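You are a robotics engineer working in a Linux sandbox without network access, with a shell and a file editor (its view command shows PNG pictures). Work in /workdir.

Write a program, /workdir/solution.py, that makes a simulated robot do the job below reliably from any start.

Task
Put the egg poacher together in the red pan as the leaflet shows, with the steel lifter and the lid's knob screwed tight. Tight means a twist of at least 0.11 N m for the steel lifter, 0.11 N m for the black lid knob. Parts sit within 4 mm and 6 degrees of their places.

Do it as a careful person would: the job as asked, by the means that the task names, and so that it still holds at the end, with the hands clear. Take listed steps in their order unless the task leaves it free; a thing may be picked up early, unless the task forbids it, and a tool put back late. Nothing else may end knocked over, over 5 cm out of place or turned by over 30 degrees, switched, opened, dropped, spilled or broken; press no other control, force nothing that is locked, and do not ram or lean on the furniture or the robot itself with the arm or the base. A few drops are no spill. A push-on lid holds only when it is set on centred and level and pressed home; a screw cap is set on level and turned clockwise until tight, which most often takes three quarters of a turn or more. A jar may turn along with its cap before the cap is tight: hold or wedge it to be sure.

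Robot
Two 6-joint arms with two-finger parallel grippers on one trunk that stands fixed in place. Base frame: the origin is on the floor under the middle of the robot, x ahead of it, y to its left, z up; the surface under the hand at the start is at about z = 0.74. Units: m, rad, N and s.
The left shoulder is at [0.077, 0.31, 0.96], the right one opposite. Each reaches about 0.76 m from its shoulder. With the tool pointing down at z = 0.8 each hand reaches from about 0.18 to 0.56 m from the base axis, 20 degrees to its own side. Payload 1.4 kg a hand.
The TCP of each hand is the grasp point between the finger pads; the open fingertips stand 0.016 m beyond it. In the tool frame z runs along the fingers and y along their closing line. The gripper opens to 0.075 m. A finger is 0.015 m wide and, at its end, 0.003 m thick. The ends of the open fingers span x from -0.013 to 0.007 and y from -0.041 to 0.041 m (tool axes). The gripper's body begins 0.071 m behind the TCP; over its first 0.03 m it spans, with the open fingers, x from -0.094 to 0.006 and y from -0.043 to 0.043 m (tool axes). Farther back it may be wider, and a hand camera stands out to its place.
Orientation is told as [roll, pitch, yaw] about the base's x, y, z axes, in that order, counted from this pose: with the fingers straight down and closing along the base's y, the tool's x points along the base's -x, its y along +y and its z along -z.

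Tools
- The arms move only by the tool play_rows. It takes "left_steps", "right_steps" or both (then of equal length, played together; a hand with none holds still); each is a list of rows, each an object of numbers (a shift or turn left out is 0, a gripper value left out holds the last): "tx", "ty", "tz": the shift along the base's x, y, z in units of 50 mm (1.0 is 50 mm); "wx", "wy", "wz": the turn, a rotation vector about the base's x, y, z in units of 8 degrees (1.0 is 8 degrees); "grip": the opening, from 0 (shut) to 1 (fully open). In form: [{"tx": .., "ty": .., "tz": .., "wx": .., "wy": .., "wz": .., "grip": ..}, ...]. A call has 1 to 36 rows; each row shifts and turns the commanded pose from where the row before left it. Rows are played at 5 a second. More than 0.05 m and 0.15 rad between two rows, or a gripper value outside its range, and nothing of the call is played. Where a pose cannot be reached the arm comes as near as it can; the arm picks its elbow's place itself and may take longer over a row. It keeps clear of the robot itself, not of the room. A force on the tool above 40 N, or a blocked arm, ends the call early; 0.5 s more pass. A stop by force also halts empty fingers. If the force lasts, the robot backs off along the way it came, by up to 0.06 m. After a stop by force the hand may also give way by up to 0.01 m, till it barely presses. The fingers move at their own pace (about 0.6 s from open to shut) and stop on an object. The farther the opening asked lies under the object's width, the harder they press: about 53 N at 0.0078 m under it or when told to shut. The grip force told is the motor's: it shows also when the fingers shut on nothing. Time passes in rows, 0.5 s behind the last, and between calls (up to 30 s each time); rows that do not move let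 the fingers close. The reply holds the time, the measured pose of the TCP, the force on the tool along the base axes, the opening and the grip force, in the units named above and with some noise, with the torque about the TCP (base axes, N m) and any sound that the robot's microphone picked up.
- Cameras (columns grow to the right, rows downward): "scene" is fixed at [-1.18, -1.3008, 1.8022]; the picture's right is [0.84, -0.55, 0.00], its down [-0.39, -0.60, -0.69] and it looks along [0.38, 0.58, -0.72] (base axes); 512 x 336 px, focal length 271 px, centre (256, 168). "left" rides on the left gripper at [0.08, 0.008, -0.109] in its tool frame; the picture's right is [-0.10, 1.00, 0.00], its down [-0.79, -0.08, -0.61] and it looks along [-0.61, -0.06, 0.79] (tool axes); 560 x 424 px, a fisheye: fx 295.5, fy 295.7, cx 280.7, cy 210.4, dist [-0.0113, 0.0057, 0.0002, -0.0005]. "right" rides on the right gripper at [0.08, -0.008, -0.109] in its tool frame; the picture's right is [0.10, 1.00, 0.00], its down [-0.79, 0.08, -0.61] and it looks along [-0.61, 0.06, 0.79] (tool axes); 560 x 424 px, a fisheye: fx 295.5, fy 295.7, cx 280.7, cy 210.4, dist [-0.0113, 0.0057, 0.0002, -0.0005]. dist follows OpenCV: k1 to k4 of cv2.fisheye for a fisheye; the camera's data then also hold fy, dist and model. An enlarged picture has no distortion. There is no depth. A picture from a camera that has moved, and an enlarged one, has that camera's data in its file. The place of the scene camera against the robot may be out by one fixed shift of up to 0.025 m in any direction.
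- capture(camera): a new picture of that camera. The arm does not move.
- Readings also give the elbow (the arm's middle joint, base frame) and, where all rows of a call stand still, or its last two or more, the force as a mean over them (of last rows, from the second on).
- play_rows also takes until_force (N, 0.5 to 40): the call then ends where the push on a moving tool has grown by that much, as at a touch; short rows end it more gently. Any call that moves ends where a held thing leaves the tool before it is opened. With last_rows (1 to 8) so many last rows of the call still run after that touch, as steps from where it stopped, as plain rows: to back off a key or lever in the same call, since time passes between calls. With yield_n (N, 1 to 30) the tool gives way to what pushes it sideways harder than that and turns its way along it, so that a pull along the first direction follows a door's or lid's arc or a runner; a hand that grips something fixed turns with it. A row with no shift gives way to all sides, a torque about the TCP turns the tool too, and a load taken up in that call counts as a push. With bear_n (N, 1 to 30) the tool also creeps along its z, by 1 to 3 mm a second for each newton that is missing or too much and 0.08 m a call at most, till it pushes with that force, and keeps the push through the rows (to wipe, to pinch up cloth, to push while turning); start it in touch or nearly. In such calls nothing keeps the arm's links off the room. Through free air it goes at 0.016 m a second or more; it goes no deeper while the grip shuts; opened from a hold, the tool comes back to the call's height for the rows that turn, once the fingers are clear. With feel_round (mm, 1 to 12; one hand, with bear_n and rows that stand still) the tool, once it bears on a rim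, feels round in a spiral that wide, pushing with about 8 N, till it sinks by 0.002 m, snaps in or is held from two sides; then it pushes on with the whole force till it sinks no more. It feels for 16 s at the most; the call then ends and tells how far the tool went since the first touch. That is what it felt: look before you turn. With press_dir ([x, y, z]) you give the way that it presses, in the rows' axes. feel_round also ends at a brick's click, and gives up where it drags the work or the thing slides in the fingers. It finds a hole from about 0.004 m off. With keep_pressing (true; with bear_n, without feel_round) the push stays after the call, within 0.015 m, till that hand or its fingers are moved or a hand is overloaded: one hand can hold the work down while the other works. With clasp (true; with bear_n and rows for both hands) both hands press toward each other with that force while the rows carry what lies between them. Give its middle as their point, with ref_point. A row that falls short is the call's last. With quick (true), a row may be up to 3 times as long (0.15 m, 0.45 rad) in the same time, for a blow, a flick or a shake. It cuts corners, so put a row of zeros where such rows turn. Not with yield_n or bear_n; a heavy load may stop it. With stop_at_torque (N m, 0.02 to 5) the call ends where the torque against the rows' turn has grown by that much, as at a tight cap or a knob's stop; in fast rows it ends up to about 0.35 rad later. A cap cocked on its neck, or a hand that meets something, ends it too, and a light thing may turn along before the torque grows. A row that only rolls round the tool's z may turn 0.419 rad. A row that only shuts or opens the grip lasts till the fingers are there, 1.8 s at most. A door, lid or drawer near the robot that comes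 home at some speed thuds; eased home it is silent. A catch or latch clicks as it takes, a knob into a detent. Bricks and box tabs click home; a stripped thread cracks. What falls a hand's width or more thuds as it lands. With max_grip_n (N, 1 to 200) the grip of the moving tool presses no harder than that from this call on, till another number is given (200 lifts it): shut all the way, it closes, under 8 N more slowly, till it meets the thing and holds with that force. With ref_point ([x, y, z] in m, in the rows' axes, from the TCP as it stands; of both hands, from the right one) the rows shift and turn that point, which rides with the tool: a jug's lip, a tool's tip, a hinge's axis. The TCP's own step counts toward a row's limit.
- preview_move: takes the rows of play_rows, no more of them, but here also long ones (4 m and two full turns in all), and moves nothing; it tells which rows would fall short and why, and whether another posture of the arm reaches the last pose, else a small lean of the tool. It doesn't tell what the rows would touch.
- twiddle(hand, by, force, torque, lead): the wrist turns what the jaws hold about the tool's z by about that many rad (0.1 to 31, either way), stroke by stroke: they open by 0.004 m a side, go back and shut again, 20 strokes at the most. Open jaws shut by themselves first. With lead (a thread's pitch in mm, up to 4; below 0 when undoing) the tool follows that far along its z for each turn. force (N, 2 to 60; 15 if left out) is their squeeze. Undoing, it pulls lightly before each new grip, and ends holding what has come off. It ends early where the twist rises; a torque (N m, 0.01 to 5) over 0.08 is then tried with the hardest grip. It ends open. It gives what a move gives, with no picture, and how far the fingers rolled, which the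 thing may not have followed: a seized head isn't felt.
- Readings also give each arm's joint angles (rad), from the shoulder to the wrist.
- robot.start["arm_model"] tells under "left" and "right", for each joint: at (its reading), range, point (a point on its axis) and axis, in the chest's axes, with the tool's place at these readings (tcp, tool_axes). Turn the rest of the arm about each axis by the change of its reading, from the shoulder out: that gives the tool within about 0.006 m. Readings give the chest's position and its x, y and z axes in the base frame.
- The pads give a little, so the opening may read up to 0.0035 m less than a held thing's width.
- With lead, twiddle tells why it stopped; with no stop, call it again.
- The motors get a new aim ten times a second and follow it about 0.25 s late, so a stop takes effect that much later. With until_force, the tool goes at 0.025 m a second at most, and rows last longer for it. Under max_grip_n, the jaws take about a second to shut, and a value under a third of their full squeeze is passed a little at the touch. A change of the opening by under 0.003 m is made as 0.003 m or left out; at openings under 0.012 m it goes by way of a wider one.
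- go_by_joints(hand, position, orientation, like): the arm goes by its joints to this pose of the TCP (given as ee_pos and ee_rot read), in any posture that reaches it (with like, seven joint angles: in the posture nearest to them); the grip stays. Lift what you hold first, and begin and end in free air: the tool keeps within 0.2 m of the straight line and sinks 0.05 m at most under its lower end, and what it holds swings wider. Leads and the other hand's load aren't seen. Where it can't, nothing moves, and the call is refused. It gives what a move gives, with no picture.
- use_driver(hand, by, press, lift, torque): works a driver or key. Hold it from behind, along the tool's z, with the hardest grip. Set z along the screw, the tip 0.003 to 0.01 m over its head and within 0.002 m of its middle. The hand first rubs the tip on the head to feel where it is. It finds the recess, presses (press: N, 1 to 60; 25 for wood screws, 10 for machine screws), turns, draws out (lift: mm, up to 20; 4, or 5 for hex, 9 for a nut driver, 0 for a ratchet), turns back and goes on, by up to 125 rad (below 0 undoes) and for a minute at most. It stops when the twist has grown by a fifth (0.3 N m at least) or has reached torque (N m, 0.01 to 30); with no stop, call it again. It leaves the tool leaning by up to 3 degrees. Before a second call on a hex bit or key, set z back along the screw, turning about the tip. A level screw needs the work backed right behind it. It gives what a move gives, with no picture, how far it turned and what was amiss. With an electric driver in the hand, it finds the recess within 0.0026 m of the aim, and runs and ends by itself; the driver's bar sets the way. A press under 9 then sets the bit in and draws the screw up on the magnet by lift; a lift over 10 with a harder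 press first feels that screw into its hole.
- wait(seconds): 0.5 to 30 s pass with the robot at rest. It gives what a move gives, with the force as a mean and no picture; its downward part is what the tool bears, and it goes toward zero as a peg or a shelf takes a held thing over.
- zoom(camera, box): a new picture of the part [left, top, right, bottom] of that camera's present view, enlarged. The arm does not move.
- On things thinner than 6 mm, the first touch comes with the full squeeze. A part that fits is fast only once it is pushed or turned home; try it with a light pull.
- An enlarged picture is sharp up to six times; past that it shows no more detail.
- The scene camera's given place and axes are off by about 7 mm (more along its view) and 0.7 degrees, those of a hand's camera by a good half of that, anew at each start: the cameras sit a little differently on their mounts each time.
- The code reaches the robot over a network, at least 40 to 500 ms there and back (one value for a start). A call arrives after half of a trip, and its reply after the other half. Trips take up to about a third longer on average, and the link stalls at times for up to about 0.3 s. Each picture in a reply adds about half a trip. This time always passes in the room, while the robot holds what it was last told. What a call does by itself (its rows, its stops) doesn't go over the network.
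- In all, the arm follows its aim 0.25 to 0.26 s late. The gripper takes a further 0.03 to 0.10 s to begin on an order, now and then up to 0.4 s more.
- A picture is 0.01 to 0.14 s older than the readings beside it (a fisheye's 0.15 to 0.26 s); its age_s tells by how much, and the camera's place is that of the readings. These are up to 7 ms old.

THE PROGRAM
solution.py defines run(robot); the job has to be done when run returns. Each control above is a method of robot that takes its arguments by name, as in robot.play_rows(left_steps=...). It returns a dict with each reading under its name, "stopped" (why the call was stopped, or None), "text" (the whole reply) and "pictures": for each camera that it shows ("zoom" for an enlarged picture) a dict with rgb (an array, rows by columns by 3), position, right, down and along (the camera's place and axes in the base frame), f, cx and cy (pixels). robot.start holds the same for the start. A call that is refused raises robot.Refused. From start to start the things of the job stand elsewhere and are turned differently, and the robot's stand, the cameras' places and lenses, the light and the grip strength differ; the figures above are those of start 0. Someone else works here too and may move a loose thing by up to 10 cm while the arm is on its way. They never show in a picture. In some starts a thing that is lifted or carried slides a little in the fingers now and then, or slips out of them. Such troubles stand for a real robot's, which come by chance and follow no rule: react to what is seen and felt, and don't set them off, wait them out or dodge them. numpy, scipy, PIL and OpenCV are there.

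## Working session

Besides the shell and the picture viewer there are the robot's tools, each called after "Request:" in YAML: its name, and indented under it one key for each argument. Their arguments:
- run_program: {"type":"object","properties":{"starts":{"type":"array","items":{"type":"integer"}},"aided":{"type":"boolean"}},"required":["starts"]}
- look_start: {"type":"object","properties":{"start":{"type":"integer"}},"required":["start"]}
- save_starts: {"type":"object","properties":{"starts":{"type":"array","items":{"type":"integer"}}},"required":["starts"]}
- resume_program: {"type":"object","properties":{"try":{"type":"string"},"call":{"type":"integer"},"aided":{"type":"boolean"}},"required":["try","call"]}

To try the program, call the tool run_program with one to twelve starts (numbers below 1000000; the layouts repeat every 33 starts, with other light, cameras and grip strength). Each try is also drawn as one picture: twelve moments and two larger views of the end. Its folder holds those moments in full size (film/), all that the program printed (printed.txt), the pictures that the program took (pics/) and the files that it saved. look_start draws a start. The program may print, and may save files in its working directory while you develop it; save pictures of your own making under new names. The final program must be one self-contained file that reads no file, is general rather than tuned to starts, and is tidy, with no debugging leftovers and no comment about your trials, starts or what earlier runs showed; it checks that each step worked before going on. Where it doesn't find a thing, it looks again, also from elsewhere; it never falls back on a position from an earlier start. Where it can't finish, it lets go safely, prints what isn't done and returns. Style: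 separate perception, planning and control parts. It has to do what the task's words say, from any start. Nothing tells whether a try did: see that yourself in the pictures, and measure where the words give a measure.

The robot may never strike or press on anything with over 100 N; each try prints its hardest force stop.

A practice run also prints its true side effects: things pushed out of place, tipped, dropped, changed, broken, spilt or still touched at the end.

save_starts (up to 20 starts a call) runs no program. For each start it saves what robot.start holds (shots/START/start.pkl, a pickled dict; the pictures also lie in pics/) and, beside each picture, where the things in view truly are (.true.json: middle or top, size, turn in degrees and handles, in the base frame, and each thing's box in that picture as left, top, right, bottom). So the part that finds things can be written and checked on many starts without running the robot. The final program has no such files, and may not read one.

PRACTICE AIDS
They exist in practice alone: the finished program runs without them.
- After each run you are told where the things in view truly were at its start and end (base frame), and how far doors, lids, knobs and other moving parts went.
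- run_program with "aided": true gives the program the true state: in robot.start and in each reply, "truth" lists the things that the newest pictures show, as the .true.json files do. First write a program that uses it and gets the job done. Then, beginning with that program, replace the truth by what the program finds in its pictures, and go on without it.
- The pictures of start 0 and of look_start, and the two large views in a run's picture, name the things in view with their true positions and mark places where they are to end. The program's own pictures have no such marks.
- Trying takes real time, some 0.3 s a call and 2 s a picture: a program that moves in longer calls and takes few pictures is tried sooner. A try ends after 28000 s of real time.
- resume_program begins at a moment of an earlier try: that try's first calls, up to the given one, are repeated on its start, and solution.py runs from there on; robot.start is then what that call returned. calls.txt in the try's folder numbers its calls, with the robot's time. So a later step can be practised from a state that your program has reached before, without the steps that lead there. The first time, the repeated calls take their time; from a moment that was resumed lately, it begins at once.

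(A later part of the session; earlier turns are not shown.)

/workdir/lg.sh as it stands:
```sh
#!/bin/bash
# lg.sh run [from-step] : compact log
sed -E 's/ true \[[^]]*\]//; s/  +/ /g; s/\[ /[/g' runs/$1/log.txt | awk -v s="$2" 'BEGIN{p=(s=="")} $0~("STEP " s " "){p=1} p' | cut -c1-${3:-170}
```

```bash
cd /workdir && cat src/b_shapes.py; ./lg.sh 033_start22 2 | sed -n '1,150p' | grep -v refit | cut -c1-150
```

```text
def stud(foot, top):
    return Lathe([(3, foot, ROUND), (3, top - 1, ROUND), (2.2, top, ROUND), (0, top, UNSEEN)], 2.5)


def pan_handle(end):
    bars = (((97, 30), (113, 30)), ((122, 19), (122, -19)), ((97, -30), (113, -30)))
    return [rod((end * a[0], a[1], 54.7), (end * b[0], b[1], 54.7), 4.8, 4) for a, b in bars]


LEDGE, RIM, PLATE_TOP, FLANGE, LID_LIP, LID_TOP = np.array([40, 67.5, 1.6, 27, 6.5, 29]) * MM
STUD_LENGTH = 14.4 * MM
HOLES = circle(around(4) + np.pi / 4) * 50.1 * MM

PAN = Shape("pan", [
    Lathe([(0, 0, UNSEEN), (80.7, 1, ROUND), (82.7, 3, ROUND), (82.7, 36.6, UNSEEN), (92.3, 36.6, ROUND),
           (96, 66.5, SHARP), (95.5, 67.5, UNSEEN), (91.5, 67.5, SHARP), (89.8, 39.5, UNSEEN),
           (80.2, 39.5, SHARP), (80.2, 2.4, UNSEEN), (0, 2.4, UNSEEN)], 9)],
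    marks=pan_handle(1) + pan_handle(-1), period=180)
HANDLES = np.array([(122, 0, 59), (-122, 0, 59)]) * MM
PLATE = Shape("cup plate", [
    Lathe([(82, 0, UNSEEN), (88.6, 0, ROUND), (88.6, 1.6, SHARP), (82, 1.6, UNSEEN)], 8), stud(1.6, 16)],
    marks=[Lathe([(34, 1.6, UNSEEN), (29, 1.6, SHARP), (29, 0, ROUND), (34, 0, UNSEEN)], 6, shift(hole))
           for hole in HOLES],
    period=90, weight=1.5, sheets=[Lathe([(82, 1.6, UNSEEN), (0, 1.6, UNSEEN)], 8)])
PLATE.cloud = PLATE.cloud[length(PLATE.cloud[:, None, :2] - HOLES[:, :2]).min(1) > 28.9 * MM]
LIFTER = Shape("steel lifter", [
    Lathe([(0, 3, UNSEEN), (3.2, 3, UNSEEN), (3.2, 0, SHARP), (8.4, 0, SHARP), (9, 0.6, ROUND), (9, 15.5, SHARP),
           (12, 19, SHARP), (12, 32, ROUND), (11.4, 33.4, ROUND), (10, 34, ROUND), (0, 34, UNSEEN)], 2)],
    tilts=(0, 90, 180))
CUP_RIM = [(29, 27, UNSEEN), (32.5, 27, ROUND), (32.5, 29, SHARP), (26.4, 29, SHARP), (25.9, 27, UNSEEN)]
CUP = Shape("cup", [
    Lathe([(0, 0, UNSEEN), (20.1, 0, ROUND), (22.1, 2, ROUND), *CUP_RIM[:-1], (20, 2, UNSEEN), (0, 2, UNSEEN)], 4)],
    marks=[Block((27.6, -7.8, 29), (30.5, 7.8, 45.6), 1.6, 1.6)], period=360, tilts=(0, 68, 20, 165))
LID = Shape("glass lid", [
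    Lathe([(85, 0, UNSEEN), (88, 0, ROUND), (88, 6.5, UNSEEN), (97, 6.5, ROUND), (97, 9.4, SHARP),
           (85.3, 11, SHARP), (85, 0, UNSEEN)], 8),
    Lathe([(0, 27, UNSEEN), (16.1, 27, UNSEEN), (16.1, 29, SHARP), (0, 29, UNSEEN)], 3), stud(29, 43.4)],
    weight=3.3, glass=[Lathe([(85, 11, UNSEEN), (55, 21.5, UNSEEN), (16, 27, UNSEEN)], 8)])
KNOB = Shape("lid knob", [
    Lathe([(0, 0, UNSEEN), (11.3, 0, ROUND), (11.9, 0.6, ROUND), (11.9, 21.7, UNSEEN), (19.5, 21.7, ROUND),
           (20, 22.2, ROUND), (20, 31.4, ROUND), (19.2, 33.2, ROUND), (17.4, 34, ROUND), (0, 34, UNSEEN)], 2.5)],
    tilts=(0, 90, 70, 180))
BOARD = Shape("board", [Block((-150, -150, 0), (150, 150, 10), 12, 20)], period=90)
LEAFLET = Shape("leaflet", [Block((0, -210, 0), (1, 210, 300), 12, pose=spin(Y, 30 * DEG))], period=360)


[96 167s] STEP 2 set the steel lifter on its stud m0 cpu 90 mem 545
[96 167s] PICK steel lifter [0.48, 0.248, 0.761] y60 t88 cost 33.1
 #37 fit steel lifter s0.58 moved [0.1 0. -0.4 0. -0.1 -0. ] y169.9 t92.0 y105 t91 err [0.2 -5.7 1.2]
 #38 refind steel lifter s0.58 [0.478, 0.249, 0.763] y170 t92 y105 t91 err [0.2 -5.7 1.2]
 #39 fit steel lifter s0.61 moved [-0.4 0.4 0. 0.1 -0.2 -0.1] y167.0 t91.8 y105 t91 err [-0.2 -5.3 1.2]
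 approached [0.1 -0.5 -0.7 -0.1 -0.1 -0.3] F [0.1 -0.3 0.3]
 #40 held steel lifter s0.70 moved [0.1 0.2 -0.5 0.1 -0.2 -0.1] y161.3 t91.9 y103 t92 err [-1. -6.6 1.2]
 picked left grip0 pitch 90 w 0.0227 F [0.4 0. -1.7] q [-0.06 0.94 1.16 1.08 -0.01 -0.45]
 placing stop [0.401, 0.553, 0.752] tilt 90 q [0.8 0.86 1.48 0.79 -0.04 -1.29]
 #42 held steel lifter s0.72 moved [0.9 0.4 0. 0. 0. 0. ] y-150.6 t90.0 y-150 t90 err [2.6 -2.7 2.2]
 approached [-0.1 0.1 -0.6 0.2 -0.2 0. ] F [-0.9 -0.1 0.4]
 down 1.0 [0.6 -0.6 1.2 0.1 -0.2 -0.1] F [-1.5 -0.5 1.7]
[143 228s] PICK steel lifter [0.392, 0.568, 0.752] y-150 t90 cost 16.7
 #44 fit steel lifter s0.65 moved [-0.1 0.5 6.9 0.5 0.3 -0.1] y-94.1 t91.7 y-158 t91 err [2.3 -3.1 1.6]
 #45 refind steel lifter s0.67 [0.391, 0.568, 0.754] y-94 t92 y-158 t91 err [2.3 -3.1 1.6]
 #46 fit steel lifter s0.70 moved [-0. 0.2 -2.7 0.2 0.1 -0.1] y-97.8 t91.5 y-158 t91 err [2.2 -2.9 -1. ]
 approached [-0. 0.3 0.1 -0.4 0.3 -0. ] F [-0.3 -0.9 0.6]
 #47 held steel lifter s0.74 moved [2.2 0.1 2.5 0.5 0.3 0.3] y-140.8 t90.3 y-155 t91 err [3.2 -3. 1.9]
 picked left grip0 pitch 54 w 0.0224 F [1. 0.3 -1.1] q [1. 1.17 1.04 1.27 0.5 -1. ]
 placing stop [0.426, 0.616, 0.74] tilt 0 q [0.74 0.66 2.2 -0.68 0.02 0.07]
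[178 272s] STOPPED stopped in row 25 (left hand): the held thing left the tool; the commanded pose is now the measured one
Mishap: stopped in row 25 (left hand): the held thing left the tool; the commanded pose is now the measured one.
[178 272s] STEP 3 set the steel lifter on its stud m1 cpu 96 mem 545
 search steel lifter s0.65 [0.424, 0.619, 0.756] y-154 t2 7 cpu 126
 look_at steel lifter left [0.42, 0.607, 0.834] q [0.72 0.9 1.1 0.98 -0.09 -0.31]
 #71 fit steel lifter s0.61 moved [0.2 0.2 -0.6 -0.3 0.2 0. ] y-153.9 t0.9 y-151 t0 err [2.3 -2.7 1.5]
 #72 refind steel lifter s0.61 [0.423, 0.618, 0.758] y-154 t1 y-151 t0 err [2.3 -2.7 1.5]
[226 384s] PICK steel lifter [0.423, 0.618, 0.758] y-154 t1 cost 0.3
 #74 fit steel lifter s0.64 moved [0.3 0.2 -0.8 -0.2 0.2 0. ] y-153.9 t0.8 y-151 t0 err [3.5 -3.8 1.5]
 #75 refind steel lifter s0.65 [0.424, 0.617, 0.758] y-154 t1 y-151 t0 err [3.5 -3.8 1.5]
 #76 fit steel lifter s0.69 moved [-0.3 -0.5 0.3 -0.1 0.3 0. ] y-153.8 t1.1 y-151 t0 err [3.3 -4.2 1.8]
 approached [-0.1 -0.4 -0.2 0. 0.2 -0.2] F [-0.6 -0.8 0.8]
 #77 held steel lifter s0.63 moved [0.5 -0.2 1.1 1.7 0.4 -0.1] y-153.9 t2.5 y-151 t2 err [2.1 -3. 3.1]
 picked left grip0 pitch 14 w 0.0227 F [0.3 0.3 -0.3] q [0.71 0.89 1.24 0.78 -0.07 -0.03]
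 placing goal [0.415, 0.028, 0.789] tilt 0 q [-0.64 0.71 1.46 0.71 -0. -0.06]
[254 421s] STOPPED stopped in row 14 (left hand): the held thing left the tool; the commanded pose is now the measured one
Mishap: stopped in row 14 (left hand): the held thing left the tool; the commanded pose is now the measured one.
[254 421s] STEP 4 set the steel lifter on its stud m2 cpu 132 mem 545
 search steel lifter s0.52 [0.516, 0.432, 0.767] y-0 t6 7 cpu 163
 look_at steel lifter left [0.5, 0.436, 0.843] q [0.29 0.83 1.19 0.95 0.02 0.3 ]
 #101 fit steel lifter s0.60 moved [0.1 -0. -0.2 0. 0.1 0. ] y-0.1 t0.5 y-164 t0 err [1.8 -5.9 0.8]
 #102 refind steel lifter s0.60 [0.518, 0.432, 0.768] y-0 t1 y-164 t0 err [1.8 -5.9 0.8]
[302 532s] PICK steel lifter [0.518, 0.432, 0.768] y-0 t1 cost 0.6
 #104 fit steel lifter s0.56 moved [0.2 0.1 -0.5 -0.2 0.1 0. ] y-0.1 t0.4 y-164 t0 err [1.6 -5.1 1.2]
 #105 refind steel lifter s0.56 [0.518, 0.433, 0.768] y-0 t0 y-164 t0 err [1.6 -5.1 1.2]
 #106 fit steel lifter s0.61 moved [-0.4 0.2 0.1 -0. 0.1 0. ] y-0.1 t0.4 y-164 t0 err [1.2 -4.9 1.3]
 approached [0.4 0.3 -0.4 -0.1 0.2 0.1] F [-0.3 -0.1 -0.1]
[332 570s] STOPPED stopped in row 7 (left hand): the held thing left the tool; the commanded pose is now the measured one
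Mishap: stopped in row 7 (left hand): the held thing left the tool; the commanded pose is now the measured one.
[332 570s] STEP 5 set the steel lifter on its stud m3 cpu 168 mem 545
 search steel lifter s0.54 [0.495, 0.437, 0.77] y-97 t57 7 cpu 197
 look_at steel lifter left [0.503, 0.43, 0.862] q [0.27 0.82 1.13 1.03 0.06 0.53]
 #130 fit steel lifter s0.76 moved [0.2 -0.1 -0.4 0. 0. -0. ] y-117.6 t81.0 y-123 t81 err [1.8 -5.8 0.7]
 #131 refind steel lifter s0.77 [0.498, 0.433, 0.763] y-118 t81 y-123 t81 err [1.8 -5.8 0.7]
[380 678s] PICK steel lifter [0.498, 0.433, 0.763] y-118 t81 cost 48.3
 #133 fit steel lifter s0.74 moved [0. 0.1 -0.1 -0. -0. -0. ] y-118.3 t80.3 y-123 t81 err [0.2 -3.2 0. ]
 #134 refind steel lifter s0.74 [0.496, 0.436, 0.762] y-118 t80 y-123 t81 err [0.2 -3.2 0. ]
 #135 fit steel lifter s0.75 moved [0.3 -0.8 1.1 0. 0.1 -0.1] y-118.5 t80.2 y-123 t81 err [0.6 -3.9 1.1]
 approached [2.9 0.8 3.8 0.2 -0.5 -0.4] F [0. -0.4 -0.9]
 #136 held steel lifter s0.64 moved [2.8 3.3 0.1 1. -1.1 7.5] y-110.5 t80.8 y-113 t81 err [1. -6.1 1.9]
 picked left grip2 pitch 115 w 0.0336 F [0.7 0.4 -0.8] q [0.33 1.15 0.77 1.36 -0.18 -1.17]
 placing stop [0.303, 0.521, 0.752] tilt 90 q [0.77 0.59 1.96 0.5 -0.04 0.2 ]
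 #138 held steel lifter s0.57 moved [0.2 1. -2.7 0.6 0.4 1.8] y-149.1 t89.3 y-148 t89 err [1.5 -3.3 1.4]
 approached [0.3 0.1 -0.3 0.1 0.1 -0.2] F [-0.4 0.1 1.3]
 down 1.4 [-0.4 0.1 1.5 -0. -0.1 -0. ] F [0.1 -0.7 2.2]
[435 748s] PICK steel lifter [0.294, 0.536, 0.752] y-149 t90 cost 21.1
 #140 fit steel lifter s0.64 moved [0. -0. -0.7 -0. -0. -0. ] y-147.3 t91.1 y-143 t91 err [1.2 -1.9 1.7]
 #141 refind steel lifter s0.66 [0.292, 0.536, 0.754] y-147 t91 y-143 t91 err [1.2 -1.9 1.7]
 #142 fit steel lifter s0.67 moved [0.1 0.4 -0.2 -0. -0. -0.1] y-147.4 t91.1 y-143 t91 err [1.3 -1.6 1.5]
 approached [0.1 -0. 0.5 0.1 0. 0. ] F [-1.2 -0.7 0.1]
 #143 held steel lifter s0.73 moved [1.9 0. 0.3 -0. 0. 0.8] y-146.3 t91.3 y-142 t92 err [3.1 -2.9 2.2]
 picked left grip0 pitch 55 w 0.0227 F [1. -0.4 -1.1] q [1.17 0.9 1.58 1.07 0.45 -0.84]
 placing stop [0.436, 0.602, 0.74] tilt 0 q [0.74 0.66 2.22 -0.7 0.17 0.18]
 #145 held steel lifter s0.79 moved [0.8 1. 0.2 0.4 -0.8 -0. ] y59.0 t0.7 y44 t0 err [4.4 -4.9 0.6]
 approached [-0.4 -0.8 -0.4 -0. -0.1 0.1] F [-0.2 0.7 -2.3]
 down 0.4 [-1. -0.6 1.4 -0.1 -0. 0.2] F [0.4 0.1 -1.6]
[485 812s] PICK steel lifter [0.436, 0.602, 0.757] y59 t0 cost 4.9
 #147 fit steel lifter s0.60 moved [0.1 0.2 -0.6 -0.1 0.2 0. ] y59.3 t0.8 y45 t0 err [3.6 -3.7 1. ]
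 #148 refind steel lifter s0.61 [0.435, 0.602, 0.758] y59 t1 y45 t0 err [3.6 -3.7 1. ]
 #149 fit steel lifter s0.71 moved [-0.2 0.1 0.7 -0.1 -0.2 0. ] y59.3 t0.7 y45 t0 err [3.3 -3.6 1.7]
 approached [0.8 0.4 1.4 -0.1 0.2 -0.2] F [0. 0.4 -0.4]
 #150 held steel lifter s0.67 moved [1.9 -0.4 0.2 0.6 -0.2 0. ] y59.5 t0.8 y45 t1 err [2.1 -2.5 2.6]
 picked left grip0 pitch 14 w 0.0224 F [-0.2 -0.7 -0.7] q [0.68 0.89 1.23 0.81 -0.17 -0.48]
 placing goal [0.416, 0.027, 0.787] tilt 0 q [-0.65 0.72 1.45 0.72 -0.03 -0.06]
[511 844s] STOPPED stopped in row 4 (left hand): the held thing left the tool; the commanded pose is now the measured one
Mishap: stopped in row 4 (left hand): the held thing left the tool; the commanded pose is now the measured one.
[511 844s] STEP 6 set the steel lifter on its stud m4 cpu 208 mem 545
 search steel lifter s0.61 [0.419, 0.607, 0.751] y-43 t78 7 cpu 235
 look_at steel lifter left [0.416, 0.591, 0.827] q [0.7 0.84 1.24 0.89 -0.1 -0.33]
 #174 refind steel lifter s0.12 [0.419, 0.607, 0.751] y-43 t78 y-14 t81 err [16.8 -71.5 -1.5]
 look_at steel lifter left [0.412, 0.604, 0.825] q [0.7 0.86 1.2 0.91 0.03 0.43]
 #175 refind steel lifter s0.10 [0.428, 0.608, 0.751] y-145 t88 y-14 t81 err [25.6 -71.4 -1. ]
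 look_at steel lifter right [0.243, -0.222, 0.859] q [0.39 0.01 2.31 0.79 0.01 0.17]
 #176 refind steel lifter s0.29 [0.215, -0.23, 0.769] y-179 t162 y-14 t81 err [-186.6 -908.7 16.9]
 look_at steel lifter left [0.517, 0.409, 0.842] q [0.21 0.87 1.12 1.01 0.08 0.74]
 #177 refind steel lifter s0.17 [0.513, 0.415, 0.749] y5 t95 y-14 t81 err [111.5 -263.7 -2.6]
 look_at steel lifter left [0.353, 0.399, 0.817] q [0.27 0.63 1.72 0.97 -0.07 0.28]
 #178 refind steel lifter s0.30 [0.37, 0.402, 0.754] y-80 t76 y-14 t81 err [-32.1 -276.7 1.7]
 look_at steel lifter left [0.24, 0.194, 0.824] q [-0.53 0.14 2.35 0.65 -0.02 -0. ]
 #179 refind steel lifter s0.32 [0.243, 0.194, 0.747] y14 t75 y-14 t81 err [-159.4 -484.8 -5.5]
 look_at steel lifter left [0.524, 0.338, 0.839] q [0.08 0.85 1.18 0.93 -0.02 0.09]
 #180 refind steel lifter s0.30 [0.515, 0.341, 0.748] y1 t98 y-14 t81 err [113.3 -338. -4.4]
Mishap: the steel lifter isn't to be seen.
[573 981s] STEP 7 set the steel lifter on its stud m5 cpu 245 mem 545
 search steel lifter s0.64 [0.408, 0.674, 0.753] y74 t93 7 cpu 271
 look_at steel lifter left [0.412, 0.671, 0.841] q [0.8 0.87 1.14 0.78 -0.12 -0.21]
 #204 fit steel lifter s0.62 moved [0.3 0.5 -0.8 0.1 -0. 0. ] y69.4 t80.6 y-14 t81 err [1.5 -2.5 1.7]
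 #205 refind steel lifter s0.62 [0.403, 0.677, 0.754] y69 t81 y-14 t81 err [1.5 -2.5 1.7]
[621 1087s] PICK steel lifter [0.403, 0.677, 0.754] y69 t81 cost 34.3
 #207 fit steel lifter s0.57 moved [0.4 0.5 -1.2 -0.1 0.1 -0.1] y69.4 t80.8 y-14 t81 err [2.6 -2.7 1.7]
 #208 refind steel lifter s0.58 [0.405, 0.676, 0.754] y69 t81 y-14 t81 err [2.6 -2.7 1.7]
 #209 fit steel lifter s0.64 moved [1.1 -0.2 0.8 0.3 -0.1 -0. ] y69.3 t80.5 y-14 t81 err [3.7 -2.8 2.7]
 approached [-0. -0.2 -0.2 -0.1 -0. -0.2] F [0. -0.5 0.5]
 #210 held steel lifter s0.69 moved [0. -1.3 -0.1 -0.4 0.2 0. ] y68.8 t81.6 y-14 t82 err [3.1 -2.4 3.5]
 picked left grip0 pitch 95 w 0.0224 F [0.8 -0.3 -0.1] q [0.93 0.98 1.14 0.72 0.15 -0.25]
```

```bash
cd /workdir && cat sh.py | head -40; cat t43.py | head -40; python3 sh.py 033_start27 '37,65,90,166' 2
```

```text
from lib import *
import re
d=sorted(glob.glob('runs/*'))[-1] if sys.argv[1]=='-' else glob.glob('runs/%s*'%sys.argv[1])[0]
L=pickle.load(open(d+'/log.pkl','rb'))
cal=[e for e in L if e['tag']=='cal'][0]
models={s:ArmModel(s,*cal['models'][s]) for s in SIDES}
SH={s.name:s for s in (PAN,PLATE,LIFTER,CUP,LID,KNOB,BOARD)}
def view(i):
    e=L[i];v=View(dec(e['pic']),models[e['side']],e['opening']);v.place(models[e['side']],e['pose']);return v
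if __name__=='__main__':
    a=sys.argv[2]
    if re.fullmatch(r'[\d,:]+',a): idx=[i for t in a.split(',') for i in (range(*map(int,t.split(':'))) if ':' in t else [int(t)]) if i<len(L) and 'pic' in L[i]]
    else: idx=[i for i,e in enumerate(L) if 'pic' in e and re.fullmatch(a,e['tag'])]
    n=len(idx);cols=int(sys.argv[3]) if len(sys.argv)>3 else (3 if n<=6 else 4 if n<=12 else 6); size=min(560,1600//cols)
    sheet([label(draw(view(i),[(SH[k],p) for k,p in L[i].get('items',[])],size),'%d %s'%(i,L[i]['tag'])) for i in idx],cols); print(idx)
from lib import *
def groups(d):
    L=pickle.load(open(d+'/log.pkl','rb')); G={}
    for i,e in enumerate(L):
        if e['tag'] in('survey','resurvey'): G.setdefault(e['group'],[]).append(e)
    out=[]
    for g,es in G.items():
        n=g+len(es); models={s:ArmModel(s,*L[n]['models'][s]) for s in SIDES}; V=[]
        for e in es:
            v=View(dec(e['pic']),models[e['side']],e['opening']);v.place(models[e['side']],e['pose']);V.append(v)
        for s in SIDES:
            if any(v.side==s for v in V): balance([v for v in V if v.side==s])
        yield V,L[n+1],L
def world_of(S):
    W=World()
    for t,p,f in zip(W.things,S['poses'],S['former']): t.pose=p; t.former=f
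    W.assembly={W.things[k]:p for k,p in S['asm'].items()}
    W.table,W.cloth,W.rack=(np.unpackbits(m)[:W.table.size].reshape(W.table.shape)>0 for m in S['maps']); return W
if __name__=='__main__':
  ims=[]
  for k,(V,M,L) in enumerate(groups('runs/032_start16')):
    if k not in (2,3): continue
    W=world_of(M['state'] if k else [e for e in L if e['tag']=='state'][0]['state']); W.lifter.pose=None
    rgb=np.dstack([pooled(V,0.757,lambda im,_:im[...,c]) for c in (2,1,0)])
    r=blur(pooled(V,0.759,busyness,W.known()),4); free=W.free_for(LIFTER)
    a=np.uint8(np.clip(rgb*1.4,0,255)); b=cv2.applyColorMap(np.uint8(np.clip(r/(r*free).max()*255,0,255)),cv2.COLORMAP_VIRIDIS); b[~free]//=3
    for m,col in ((W.table,(0,255,0)),(W.cloth,(0,0,255))): a[m&~erode(m,3)]=col
    for n,(i,j) in enumerate(peaks(r*free,10,0.04)): cv2.putText(b,str(n),(int(j),int(i)),0,.5,(0,0,255))
    ims+=[a,b]
  sheet(ims,2)
[37, 65, 90, 166]
```

View /workdir/v/a.png

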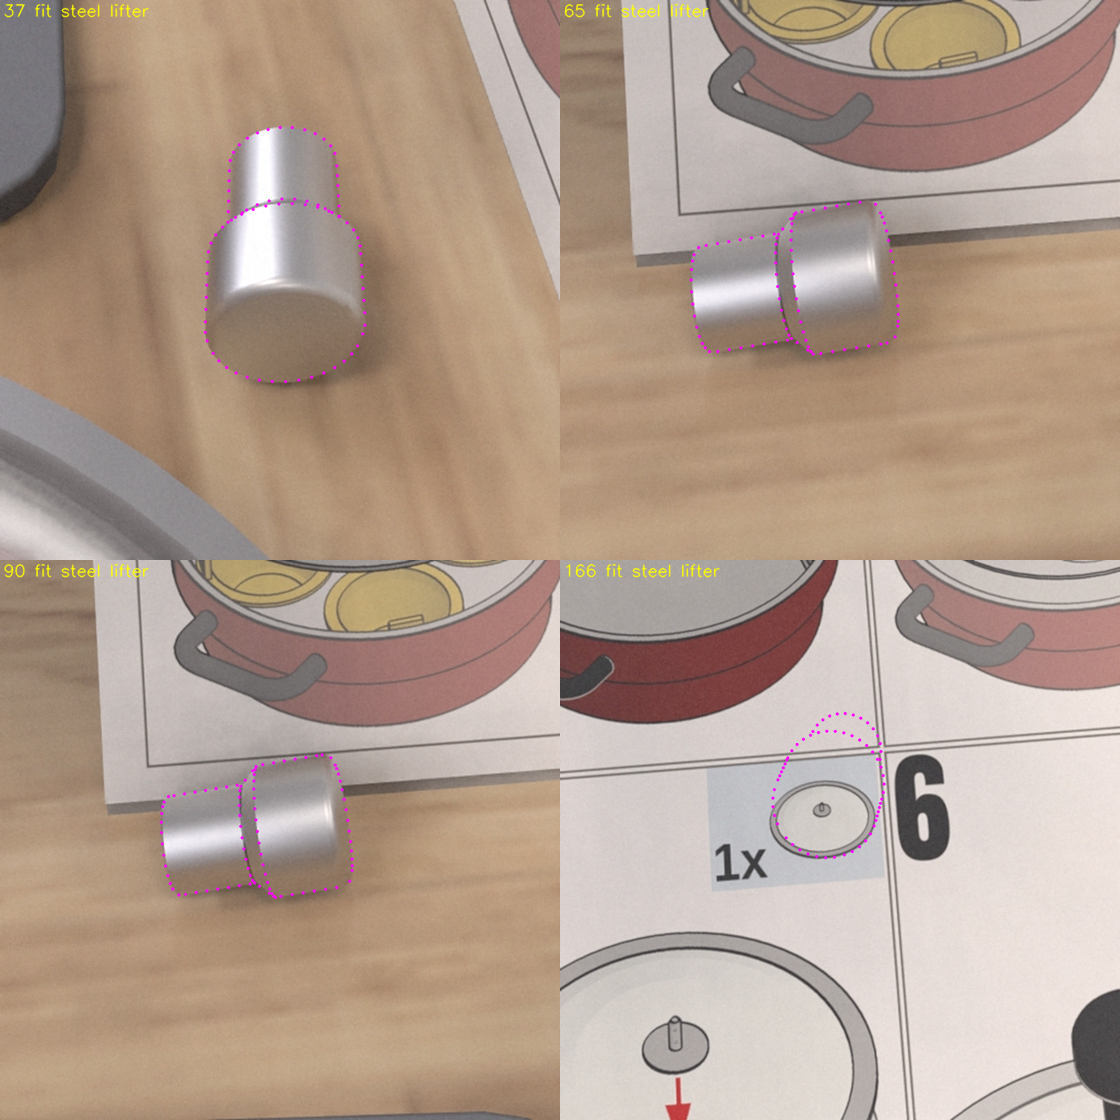

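```bash
cd /workdir && ls runs/033_start22 && sed -n '326,336p' runs/033_start22/calls.txt | cut -c1-400; grep -c . runs/033_start22/calls.txt; grep -l "left the tool" runs/*/log.txt | while read f; do echo $f $(awk '/PICK/{p=$4" "$5; n++} /STOPPED.*left the tool/{printf "[%s row %s]", p, $7} END{print " picks",n}' $f); done; grep -n "PAD\b" src/a_geometry.py src/c_view.py | head
```

```text
calls.txt
film
film.png
log.pkl
log.txt
pics
printed.txt
solution.py
326 561.5 s play_rows
327 562.5 s play_rows
328 563.5 s play_rows
329 564.5 s play_rows
330 565.6 s play_rows
331 567.2 s play_rows
332 569.6 s play_rows
333 570.6 s play_rows
334 571.6 s play_rows
335 574.2 s play_rows
336 577.3 s play_rows
1518
runs/028_start1/log.txt [cup plate row 5] picks 13
runs/028_start7/log.txt [steel lifter row 18] picks 2
runs/030_start6/log.txt [steel lifter row 6] picks 9
runs/031_start6/log.txt [steel lifter row 13] picks 13
runs/032_start17/log.txt [cup [0.456, row 6] picks 13
runs/032_start21/log.txt [cup [0.364, row 6] picks 12
runs/032_start28/log.txt [cup plate row 10] picks 13
runs/033_start16/log.txt [cup [0.382, row 7] picks 11
runs/033_start22/log.txt [steel lifter row 25][steel lifter row 14][steel lifter row 7][steel lifter row 4][steel lifter row 7] picks 19
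runs/033_start26/log.txt [steel lifter row 11][cup [0.316, row 7][cup [0.273, row 15][cup [0.396, row 9] picks 17
runs/033_start27/log.txt [steel lifter row 12] picks 9
src/a_geometry.py:143:PAD = np.array([0.3, 0, 11]) * MM  # the middle of the fingers' ends, in the tool frame
src/a_geometry.py:148:    return shift(pad) @ spin(Z, yaw) @ spin(-Y, pitch) @ TOOL_DOWN @ shift(-PAD)
src/a_geometry.py:182:    work = place_of(poses @ shift(PAD)) @ force
```

```bash
cd /workdir && ./lg.sh 033_start23 12 | grep -v "refit\|TEXT" | head -75 | cut -c1-160; echo; ./lg.sh 033_start24 11 | grep -v "refit\|TEXT" | head -60 | cut -c1-160
```

```text
[792 1283s] STEP 12 set the knob on its stud m0 cpu 170 mem 545
[792 1283s] PICK lid knob [0.339, -0.252, 0.766] y0 t3 cost 1.9
 #167 fit lid knob s0.84 moved [-0. -0. 0.1 -0. 0. -0. ] y0.0 t0.2 y-116 t0 err [-7.3 2.3 -0.5]
 #168 refind lid knob s0.84 [0.338, -0.25, 0.766] y0 t0 y-116 t0 err [-7.3 2.3 -0.5]
 #169 fit lid knob s0.83 moved [1.4 -1.3 0.4 -0.2 -0.2 0. ] y0.0 t0.3 y-116 t0 err [-5.9 1.1 -0.2]
 approached [0. 0.3 -0.5 0.1 -0.2 -0. ] F [-0.2 0.7 -0.2]
 #170 held lid knob s0.78 moved [0.4 0.6 0.5 -0.2 0.1 -0. ] y0.1 t0.8 y-115 t1 err [-6.1 1.1 -0. ]
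 picked right grip0 pitch 30 w 0.0382 F [0.9 0. 0.2] q [0.35 0.13 2.39 0.39 0.49 1.13]
 placing goal [0.478, 0.041, 0.833] tilt 0 q [0.68 0.77 1.23 0.58 -0.02 -0.03]
 #172 held lid knob s0.78 moved [-0.4 -0.4 -0.3 -0.1 0. -0. ] y89.3 t0.3 y-26 t0 err [-7.5 3.3 0.7]
 #173 fit glass lid s0.78 moved [-0.1 2.6 0.9 0.1 -0.2 0. ] y0.4 t0.2 y-44 t0 err [-7.5 3.4 -0. ]
 approached [1.3 1.4 9.9 0.8 -1. -0. ] F [-0.6 -1. 9.4]
 down 10.9 [1.6 1.7 10.8 0.6 -1. 0. ] F [-3.3 -2. 9.4]
 #174 held lid knob s0.77 moved [-0.7 -0.1 0.5 -0.9 0.9 -0. ] y89.1 t0.9 y-26 t1 err [-7.7 1.1 -0.9]
 #175 fit glass lid s0.79 moved [-0. -1.6 -1.6 -0.1 0.2 0. ] y0.4 t0.2 y-44 t0 err [-7.4 0.9 -1.6]
 approached [2.3 1.8 10.8 1. -0.7 0.3] F [-2.1 -1.4 9. ]
 down 11.3 [1.8 3.2 11.8 1. -0.9 -0.1] F [-2. -2. 12.7]
 #176 held lid knob s0.77 moved [-0.1 -0.8 -0.3 -1.1 1.2 0. ] y89.2 t1.0 y-26 t1 err [-8.1 0.6 -2.3]
 #177 fit glass lid s0.78 moved [-0.2 -1. -1.3 -0.3 0.3 -0. ] y0.4 t0.4 y-44 t0 err [-7.5 -0. -2.9]
 approached [3.1 3.7 10.5 0.9 -0.9 0.2] F [-1.7 -0.8 14.4]
 down 10.9 [4. 3.8 11.3 0.9 -1.2 -0. ] F [-1.8 -0.8 14.8]
 #178 held lid knob s0.79 moved [-0.7 -0.6 0.3 -1.7 1.8 -0. ] y89.1 t1.7 y-26 t1 err [-8.8 -0.5 -4. ]
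 #179 fit glass lid s0.76 moved [-1.4 -1.4 -1.6 -0.7 0.8 0. ] y0.4 t1.1 y-44 t0 err [-9.7 -1.3 -4.5]
 approached [2.4 1.9 10.3 1. -0.5 0.3] F [-0.5 0.4 16.1]
[866 1384s] STOPPED stopped in row 2 (right hand): the arm was blocked; the commanded pose is now the measured one
Mishap: stopped in row 2 (right hand): the arm was blocked; the commanded pose is now the measured one.
[866 1384s] STEP 13 set the knob on its stud m1 cpu 175 mem 545
 search pan s0.73 [0.479, 0.038, 0.774] y0 t0 2 cpu 179
 look_at pan left [0.427, 0.121, 0.985] q [-0.42 0.4 1.31 1.11 0.25 0.64]
 #193 fit pan s0.80 moved [-0.1 0.2 0.2 0.2 -0.4 -0.1] y0.3 t0.4 y-90 t0 err [-7.8 -1.7 -0.2]
 #194 refind pan s0.77 [0.477, 0.036, 0.774] y0 t0 y-90 t0 err [-7.5 -1.6 -0.2]
 placing goal [0.477, 0.036, 0.833] tilt 0 q [0.67 0.68 1.43 0.38 -0.03 -0.03]
 #196 held lid knob s0.56 LOOSE 0.09 moved [19.8 15.9 7.8 25. -41.6 9.9] y107.8 t48.2 y-41 t80 err [4.9 14.3 -4.4]
 #197 fit glass lid s0.78 moved [-2.6 3.9 1.3 -0.1 0.1 -0. ] y0.3 t0.2 y-44 t0 err [-8.1 3.4 -0. ]
 approached [-74.6 -59.4 -31.7 3.8 -4.8 0.1] F [-0.4 0.4 -1. ]
 down -35.1 [-82.7 -64.3 -31.5 2.5 -3.2 -0. ] F [2.4 2.3 -0.8]
 #198 fit glass lid s0.76 moved [2. -0.6 0.5 0.3 -0.3 -0. ] y0.3 t0.4 y-44 t0 err [-6.2 2.6 0.5]
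 #199 fit lid knob s0.12 moved [-3.6 -5.1 -0.6 -0.4 0.6 -0. ] y107.7 t0.7 y-64 t180 err [71.4 68.4 93.7]
Mishap: the lid knob isn't where it was expected.
[932 1489s] STEP 14 set the knob on its stud m2 cpu 184 mem 545
 search lid knob s0.94 [0.393, -0.031, 0.756] y-180 t180 0 cpu 192
 #223 fit glass lid s0.76 moved [-1.3 -2.1 -0.5 0.2 0.3 -0. ] y0.3 t0.4 y-44 t0 err [-6.9 -1.3 -0.1]
 approached [-0.2 0.2 0.7 0.1 0.4 -0.2] F [0.3 -0.1 -0.6]
 DRAGGED [-2. -4.2 0.1 -0.8 0.5 -0.4] F [-1.1 0.1 -1.3]
 #224 fit glass lid s0.76 moved [0.4 0.4 0.3 0.1 0.1 -0. ] y0.3 t0.1 y-44 t0 err [-5.3 0.9 0.2]
[1056 1702s] STEP 15 put the lid on m0 cpu 198 mem 545
 look_at glass lid left [0.426, 0.118, 1.039] q [-0.43 0.43 1.05 1.29 0.17 0.38]
 #248 fit pan s0.81 moved [-0.3 -1.3 -0.9 -0.1 0.5 -0.6] y0.5 t0.5 y-89 t0 err [-7.2 -0.2 1. ]
 #249 fit glass lid s0.76 moved [-0.7 -2.1 -1. 0.7 -0. -0. ] y0.2 t0.4 y-44 t0 err [-7.4 -0.5 -0.6]
 MISFIT glass lid [2. 0.8 -0.6 0.2 0.3 -0. ]
[1058 1708s] STEP 16 set the knob on its stud m0 cpu 200 mem 545
[1058 1708s] PICK lid knob [0.393, -0.031, 0.756] y-180 t178 cost 36.5
 #252 fit lid knob s0.76 moved [-0.1 -0. 0.1 0. -0. 0. ] y-180.0 t179.5 y-64 t180 err [-9.4 0.9 -0.1]
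 #253 refind lid knob s0.76 [0.391, -0.032, 0.757] y-180 t180 y-64 t180 err [-9.4 0.9 -0.1]
 #254 fit lid knob s0.80 moved [1.9 0.3 -0.5 -0.3 0.7 -0. ] y180.0 t179.2 y-64 t180 err [-7.7 1.1 -0.6]
 approached [-0.2 -0.5 -1. 0.1 -0. 0.2] F [-0.2 0.5 0.7]
 #255 held lid knob s0.71 moved [0.7 0.4 0.3 0.2 -0.1 -0. ] y179.6 t178.9 y-64 t179 err [-6.5 -0.1 -0.3]
 picked right grip1 pitch -125 w 0.0226 F [0.3 -0.2 -1.5] q [0.85 0.45 2.34 -0.51 0.53 0.41]
 placing stop [0.429, -0.211, 0.77] tilt 90 q [-0.05 1.04 1.32 1.13 -0.49 0.87]
 #257 held lid knob s0.74 moved [0.1 -1. -0.2 -0.5 -0.3 0. ] y34.6 t90.7 y-149 t90 err [-5.5 0.7 -0.1]
 approached [0.2 0.1 0. 0.2 0. -0.1] F [0.3 0.2 0.7]
 down -0.5 [-0.8 -0.4 -0.2 0.1 0.1 0.2] F [0.5 -0.9 -0.6]
[1108 1778s] PICK lid knob [0.42, -0.196, 0.77] y31 t90 cost 15.9
 #259 refind lid knob s0.19 [0.42, -0.196, 0.77] y31 t90 y-4 t70 err [-59. -5. 3.1]
Mishap: the lid knob isn't where it was seen.
[1112 1787s] STEP 17 set the knob on its stud m1 cpu 205 mem 545
 search lid knob s0.92 [0.473, -0.19, 0.768] y114 t71 0 cpu 212
[1158 1871s] PICK lid knob [0.473, -0.19, 0.768] y114 t71 cost 16.1
 #284 fit lid knob s0.81 moved [-0. 0. -0.1 0. 0. -0. ] y113.2 t70.1 y-4 t70 err [-7.1 1.3 0.3]
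 #285 refind lid knob s0.81 [0.472, -0.19, 0.767] y113 t70 y-4 t70 err [-7.1 1.3 0.3]
 #286 fit lid knob s0.83 moved [2.6 -2.5 -0.3 0.1 0. -0. ] y113.1 t70.0 y-4 t70 err [-4.5 -1.2 0. ]
 approached [-0. 0.4 0.6 0. -0. 0.1] F [-0.4 -0.8 0.6]
 #287 held lid knob s0.79 moved [-0.1 1.5 0.6 0.1 0.2 -0.5] y114.8 t70.0 y-3 t70 err [-4.9 -0.5 1.2]
 picked right grip0 pitch -45 w 0.0381 F [-0.7 0.6 -1.2] q [0.36 0.8 1.37 1.05 0.43 1.79]
 placing stop [0.33, -0.178, 0.75] tilt 0 q [0.85 0.94 1.68 1.06 0.58 -0.76]

[717 1297s] STEP 11 set the knob on its stud m0 cpu 151 mem 546
[717 1297s] PICK lid knob [0.446, -0.341, 0.767] y0 t1 cost 2.5
 #142 fit lid knob s0.80 moved [-0.1 -0. 0.1 -0. 0. 0. ] y0.0 t0.6 y1 t0 err [-4.2 -6.7 -0.5]
 #143 refind lid knob s0.80 [0.445, -0.342, 0.766] y0 t1 y1 t0 err [-4.2 -6.7 -0.5]
 #144 fit lid knob s0.82 moved [-0.4 0.6 -0.3 0.2 -0.3 -0. ] y-0.0 t0.3 y1 t0 err [-4.7 -6.1 -0.8]
 approached [0.2 0. 0.1 0.1 0.4 -0.1] F [0.3 -0.1 0.1]
 #145 held lid knob s0.78 moved [-0.2 0.5 0.4 -0.2 0.2 -0. ] y0.1 t0.7 y2 t0 err [-4.8 -4.3 -0. ]
 picked right grip0 pitch 35 w 0.0385 F [0. -0.2 -1.2] q [-0.12 0.29 2.27 -0.03 -0.09 -0.11]
 placing goal [0.533, 0.04, 0.835] tilt 0 q [0.62 0.89 1.05 0.57 -0.04 -0.02]
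 #147 held lid knob s0.79 moved [0. -0.2 0.3 0.2 -0. 0. ] y37.4 t0.3 y39 t0 err [-0.1 -5.8 1.3]
 #148 fit glass lid s0.76 moved [-2. 2.6 0.3 -0.1 0.2 -0. ] y-2.6 t0.2 y-53 t0 err [0.1 -5.6 0.5]
 approached [2. 0.6 9.5 0.5 -0.8 0.1] F [1.2 -0.1 6.5]
 down 10.1 [2. 1.6 10.7 0.5 -0.8 0.1] F [-0.8 -1.1 8.6]
 #149 held lid knob s0.79 moved [-0.3 -0.2 -0.4 -1. 1.4 -0. ] y37.2 t1.1 y39 t1 err [-0.5 -6.7 -1.6]
 #150 fit glass lid s0.76 moved [-0. -1.5 -2.6 -0.4 0.5 -0. ] y-2.6 t0.6 y-53 t0 err [-0.8 -7. -2. ]
 approached [1.8 1.8 10.3 0.8 -0.9 0. ] F [0. 0.2 7.9]
 down 11.1 [3. 2.4 11.5 0.6 -0.5 -0. ] F [-2.2 -0.7 11. ]
 #151 held lid knob s0.78 moved [-1. -0.9 0.1 -1.5 1.9 0. ] y37.2 t1.4 y39 t1 err [-0.6 -7.5 -2.8]
 #152 fit glass lid s0.76 moved [-0.6 -1. -1.2 -0.5 0.6 -0. ] y-2.6 t0.7 y-53 t0 err [-1.3 -8. -3.3]
 approached [2.3 2.1 10.3 0.5 -0.8 0.1] F [0.1 0.7 9.7]
 down 10.8 [3.1 2.6 11.2 0.8 -1.1 0.1] F [-1.1 0.3 12.6]
 #153 held lid knob s0.80 moved [-0.9 -0.7 0.4 -2.1 2.6 -0. ] y37.3 t2.8 y39 t1 err [-1.6 -9.8 -4.5]
 #154 fit glass lid s0.75 moved [-1.3 -2.2 -1.6 -0.8 0.9 0. ] y-2.6 t1.2 y-53 t0 err [-1.4 -10.1 -4.9]
 approached [1.2 1.9 10.5 0.5 -0.3 0. ] F [-0.2 0.1 14.2]
[784 1402s] STOPPED stopped in row 8 (right hand): the arm was blocked; the commanded pose is now the measured one
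Mishap: stopped in row 8 (right hand): the arm was blocked; the commanded pose is now the measured one.
[784 1402s] STEP 12 set the knob on its stud m1 cpu 155 mem 546
 placing stop [0.398, -0.158, 0.75] tilt 0 q [0.53 0.33 2.47 -0.35 0.34 0.43]
 watch pan 0.69
 #169 held lid knob s0.82 moved [-0.9 0.1 -0. 0.1 2.5 0. ] y-1.9 t2.7 y0 t2 err [-2.5 -4.6 -0.8]
 approached [-0.2 0.1 -0.7 0.3 -0.2 0.1] F [0.5 -0.6 0.1]
 down -1.1 [-0.6 -0.5 -0.6 0.1 -0.2 0.3] F [-0.7 -1. 0.3]
[835 1497s] PICK lid knob [0.398, -0.158, 0.767] y-2 t0 cost 1.4
 #171 fit lid knob s0.81 moved [0. -0.1 -0.1 -0. -0. -0. ] y-1.6 t0.2 y0 t0 err [-2.9 -5.6 0.9]
 #172 refind lid knob s0.81 [0.397, -0.159, 0.768] y-2 t0 y0 t0 err [-2.9 -5.6 0.9]
 #173 fit lid knob s0.82 moved [1.2 -0.6 0.2 -0.3 -0.3 0. ] y-1.5 t0.4 y0 t0 err [-1.8 -6.1 1.1]
 approached [-0.4 0. 0.3 -0.2 -0.1 -0. ] F [0.2 0.5 -0.1]
 #174 held lid knob s0.79 moved [0.7 1.4 0.2 0.1 -0. -0. ] y-1.5 t1.0 y0 t1 err [-2.5 -5.1 1.6]
 picked left grip0 pitch 30 w 0.0385 F [0.7 0.8 -0.2] q [-0.93 0.97 1.09 0.58 -0.01 -0.06]
 placing goal [0.534, 0.039, 0.832] tilt 0 q [-0.48 0.78 1.23 0.62 0.05 0.06]
 #176 held lid knob s0.78 moved [-0.2 -0.3 0.4 0. 0.1 0. ] y16.2 t0.0 y18 t0 err [1.3 -5.8 1.6]
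 #177 fit glass lid s0.75 moved [-1.4 2.4 2.6 -0.3 -0.1 0. ] y-2.5 t0.3 y-53 t0 err [0.8 -6.4 0. ]
 approached [-0.2 0. -0.7 -0. 0.1 0.1] F [0.7 0.3 -1.9]
 down 0.9 [-0.5 -0.1 1.2 0.1 0.1 0.1] F [0.5 -1.1 0. ]
 #178 fit glass lid s0.81 moved [-0.3 -0.8 0.3 -0.1 -0. -0. ] y-2.5 t0.1 y-53 t0 err [0.5 -7.3 0.3]
 #179 fit lid knob s0.79 moved [-0.3 -0.8 0.6 -0.1 -0. 0. ] y16.2 t0.1 y18 t0 err [0.7 -7.3 0.9]
 MISFIT lid knob [0.1 -0. 0.3 -0.1 -0. -0. ]
[886 1574s] STEP 13 screw the knob tight m0 cpu 161 mem 546
 #181 fit glass lid s0.74 moved [-0.2 -0.2 -0.6 -0.1 0.2 0. ] y-2.5 t0.2 y-53 t0 err [0.5 -7.4 -0.3]
 #182 fit lid knob s0.78 moved [0.2 -0.1 0.3 -0.1 -0. -0. ] y-2.5 t0.1 y18 t0 err [0.7 -7.5 0.4]
 approached [0.4 0.3 -0.5 0.1 -0. 0.1] F [0. 0.1 0.2]
 stroke True yaw -160 -> 101 F [-1.6 0.8 10. ] Mz 0.04 w 0.0381
 stroke True yaw -160 -> 101 F [-1. 0.7 9.4] Mz 0.02 w 0.0377
 stroke True yaw -160 -> 101 F [-2.2 0.5 9.3] Mz -0.03 w 0.0377
 #183 fit lid knob s0.81 moved [0.8 0.1 0.2 -0.1 0. -0. ] y-2.5 t0.1 y79 t0 err [1.5 -7.5 1.5]
 stroke True yaw -160 -> 101 F [-0.9 0. 9.6] Mz 0.03 w 0.0381
 stroke True yaw -160 -> 101 F [-1.7 0.9 10. ] Mz 0.01 w 0.0381
 stroke True yaw -160 -> 101 F [-2. 1.4 10.3] Mz 0.01 w 0.0381
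 #184 fit lid knob s0.80 moved [1. -1.8 -0.7 -0. 0.1 0. ] y-2.5 t0.1 y139 t0 err [0.6 -7.3 1.8]
 stroke True yaw -160 -> 101 F [-2.5 1.1 10.3] Mz 0.04 w 0.0377
```

```bash
cd /workdir && for r in runs/03[0-3]_*; do b=$(basename $r); ./lg.sh $b | awk -v b=$b '/PICK/{p=$4" "$5} /picked/{s=$2" "$5} /placing goal/{g=1; q=$0; sub(/.* q /,"",q); next} g&&/ held /{h=$0; sub(/.*err/,"",h)} g&&/ fit /{f=$0; sub(/.*err/,"",f); m=$0; sub(/.*moved/,"",m); sub(/\].*/,"]",m)} g&&/approached/{a=$0; sub(/.*approached/,"",a)} g&&/ down /{if (p~/lifter|knob/) print b,p,s,q,"| held",h,"base",f,"| d",$2; g=0}' ; done | cut -c1-170
```

```text
030_start13 steel lifter left 29 [-0.28 0.91 1.17 0.58 0.06 0.04] | held  [7.4 -0.2 1.4] base  [8.6 -0.7 1.4] | d 0.3
030_start13 lid knob left 35 [-0.29 0.81 1.21 0.53 0.05 0.02] | held  [8.8 2.1 1.9] base  [8.7 1.3 1.2] | d 0.4
030_start14 steel lifter left 14 [-0.26 0.69 1.5 0.7 -0.02 -0.07] | held  [1.8 7.1 0.4] base  [2.5 6.3 0.1] | d 6.7
030_start14 lid knob left 15 [-0.2 0.57 1.51 0.8 -0.01 -0.01] | held  [1.8 6. 0.3] base  [1.5 6.5 -0.5] | d 0.2
030_start8 steel lifter left 15 [-0.47 0.79 1.33 0.74 -0.03 -0.08] | held  [-0.4 2.8 0.3] base  [-0.6 2.9 -0.4] | d 0.1
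030_start8 lid knob right 34 [0.76 0.88 1.07 0.59 0.08 0.06] | held  [-1.7 7.4 -0.5] base  [-1.8 7. -0.8] | d -0.1
031_start6 steel lifter left 14 [-0.4 0.74 1.43 0.76 0. 0.06] | held  [3. -14.2 0.9] base  [2.6 -14.2 0. ] | d -0.6
031_start6 lid knob right 36 [0.86 0.91 1.01 0.53 -0.02 0.01] | held  [3.9 -11.4 1. ] base  [4.9 -11.5 0.4] | d 0.7
032_start15 steel lifter left 25 [-0.41 0.87 1.22 0.66 -0.03 -0.08] | held  [11.8 -2.7 1.5] base  [11.4 -1.8 0.9] | d -0.5
032_start15 lid knob left 35 [-0.41 0.67 1.45 0.46 -0.04 -0.08] | held  [12.7 0.2 0.6] base  [12.7 -0. 0.1] | d -0.0
032_start17 steel lifter left 24 [-0.33 0.91 1.15 0.69 0.04 -0.03] | held  [9.4 4.2 1.3] base  [10.4 4.2 1.1] | d 0.2
032_start17 lid knob left 30 [-0.34 0.78 1.22 0.66 0.02 -0.05] | held  [9.6 6.7 1.6] base  [9.7 6.4 0.7] | d -0.2
032_start18 steel lifter left 14 [-0.51 0.76 1.38 0.76 0. 0.08] | held  [3.5 -1. 0.5] base  [3.2 -1.3 -0. ] | d 0.0
032_start18 lid knob left 19 [-0.5 0.62 1.44 0.75 0.02 0.09] | held  [4.7 1.1 0.2] base  [3.8 0.1 -0.1] | d -0.5
032_start19 steel lifter left 15 [-0.36 0.7 1.49 0.66 0.02 -0.02] | held  [-6.1 2.2 0.8] base  [-6.3 2.5 0.3] | d 0.1
032_start19 lid knob left 30 [-0.36 0.41 1.81 0.36 0.02 -0.02] | held  [-5.7 4.7 1.2] base  [-5.7 4.7 -0.3] | d 0.6
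032_start21 steel lifter right 29 [0.48 0.99 1.01 0.62 -0. 0.07] | held  [-7.9 11.7 1.3] base  [-8. 11.7 1.3] | d -1.4
032_start21 lid knob right 35 [0.48 0.85 1.12 0.55 0.01 0.07] | held  [-8.5 12.1 0.7] base  [-8.2 11.8 -0.2] | d -0.1
032_start28 steel lifter left 19 [-0.55 0.83 1.26 0.71 -0. -0.06] | held  [-6.2 -7.3 1.4] base  [-6.2 -7.3 0.8] | d -0.5
032_start28 lid knob left 20 [-0.5 0.74 1.25 0.8 0.02 -0.01] | held  [-4.6 -6.5 1. ] base  [-5.1 -6.8 0.1] | d 0.4
032_start30 steel lifter left 15 [-0.22 0.87 1.18 0.83 -0.01 -0.09] | held  [3.5 -6.3 0.4] base  [3.2 -5.5 0.1] | d -0.2
032_start30 lid knob left 15 [-0.18 0.81 1.12 0.97 0. -0.03] | held  [3.6 -3.5 0.8] base  [3.9 -4. -0.2] | d 0.2
033_start16 steel lifter left 15 [-0.21 0.82 1.28 0.78 0.01 -0.02] | held  [0. -5.6 1.9] base  [0.3 -6.5 1. ] | d 1.1
033_start16 lid knob left 35 [-0.22 0.47 1.78 0.29 -0.02 -0.02] | held  [0.2 -3.7 0.6] base  [0.1 -3.9 -0.1] | d 0.3
033_start20 steel lifter left 20 [-0.43 0.9 1.15 0.72 0.02 0.1 ] | held  [-0. 12.5 0.5] base  [-0.5 12. 0.3] | d -0.4
033_start20 lid knob left 25 [-0.43 0.75 1.23 0.68 0.03 0.09] | held  [0.9 14.2 0.3] base  [1.2 13.9 -0.2] | d -0.0
033_start22 steel lifter left 115 [-0.64 0.71 1.46 0.71 -0. -0.06] | held  [1.5 -3.3 1.4] base  [0.6 -3.9 1.1] | d 1.4
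033_start22 steel lifter left 95 [-0.65 0.72 1.45 0.72 -0.03 -0.06] | held  [1.5 -2.4 1.8] base  [3.7 -2.8 2.7] | d 0.9
033_start22 steel lifter left 15 [-0.65 0.7 1.48 0.69 -0.03 -0.07] | held  [-3.6 -7.3 1.2] base  [-3.9 -6.8 0.9] | d 0.1
033_start22 lid knob left 10 [-0.65 0.72 1.25 0.98 -0.03 -0.06] | held  [-1.9 -5. 1.2] base  [-1.5 -5.2 0.9] | d 0.1
033_start23 steel lifter right 24 [0.68 0.92 1.11 0.65 -0. -0.03] | held  [-7.9 2.9 1.2] base  [-7.6 3.3 1.4] | d -0.8
033_start23 lid knob right 30 [0.68 0.77 1.23 0.58 -0.02 -0.03] | held  [-7.5 3.3 0.7] base  [-7.5 3.4 -0. ] | d 10.9
033_start23 lid knob right 30 [0.67 0.68 1.43 0.38 -0.03 -0.03] | held  [4.9 14.3 -4.4] base  [-8.1 3.4 -0. ] | d -35.1
033_start23 lid knob left 25 [-0.51 0.69 1.33 0.64 0.04 0.06] | held  [-6. -0. 0.4] base  [-5.8 0.7 -0.2] | d -0.2
033_start24 steel lifter left 25 [-0.48 0.91 1.13 0.68 0.04 0.06] | held  [0. -8. 1.7] base  [0.3 -7.6 0.9] | d -0.3
033_start24 lid knob right 35 [0.62 0.89 1.05 0.57 -0.04 -0.02] | held  [-0.1 -5.8 1.3] base  [0.1 -5.6 0.5] | d 10.1
033_start24 lid knob left 30 [-0.48 0.78 1.23 0.62 0.05 0.06] | held  [1.3 -5.8 1.6] base  [0.8 -6.4 0. ] | d 0.9
033_start25 steel lifter left 15 [-0.54 0.9 1.13 0.85 0.06 0.15] | held  [-3.8 -9.1 0.9] base  [-4.2 -9.2 0.6] | d 0.2
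033_start25 lid knob right 30 [0.69 0.76 1.25 0.56 0. 0.03] | held  [-4.8 -7. 0.7] base  [-4.4 -7.1 0. ] | d 0.5
033_start26 steel lifter left -125 [-0.26 0.69 1.52 0.68 0.01 0.09] | held  [5.3 -2.8 -1. ] base  [4.2 -2.1 -1. ] | d -0.7
033_start26 steel lifter left 14 [-0.26 0.7 1.49 0.72 -0.02 -0.07] | held  [2.8 -4. -0.2] base  [3. -3.7 -0.6] | d -0.3
033_start26 lid knob left 20 [-0.25 0.65 1.4 0.75 -0.03 -0.06] | held  [2.5 -3.8 0.1] base  [2.9 -3.8 -0.5] | d -0.0
```

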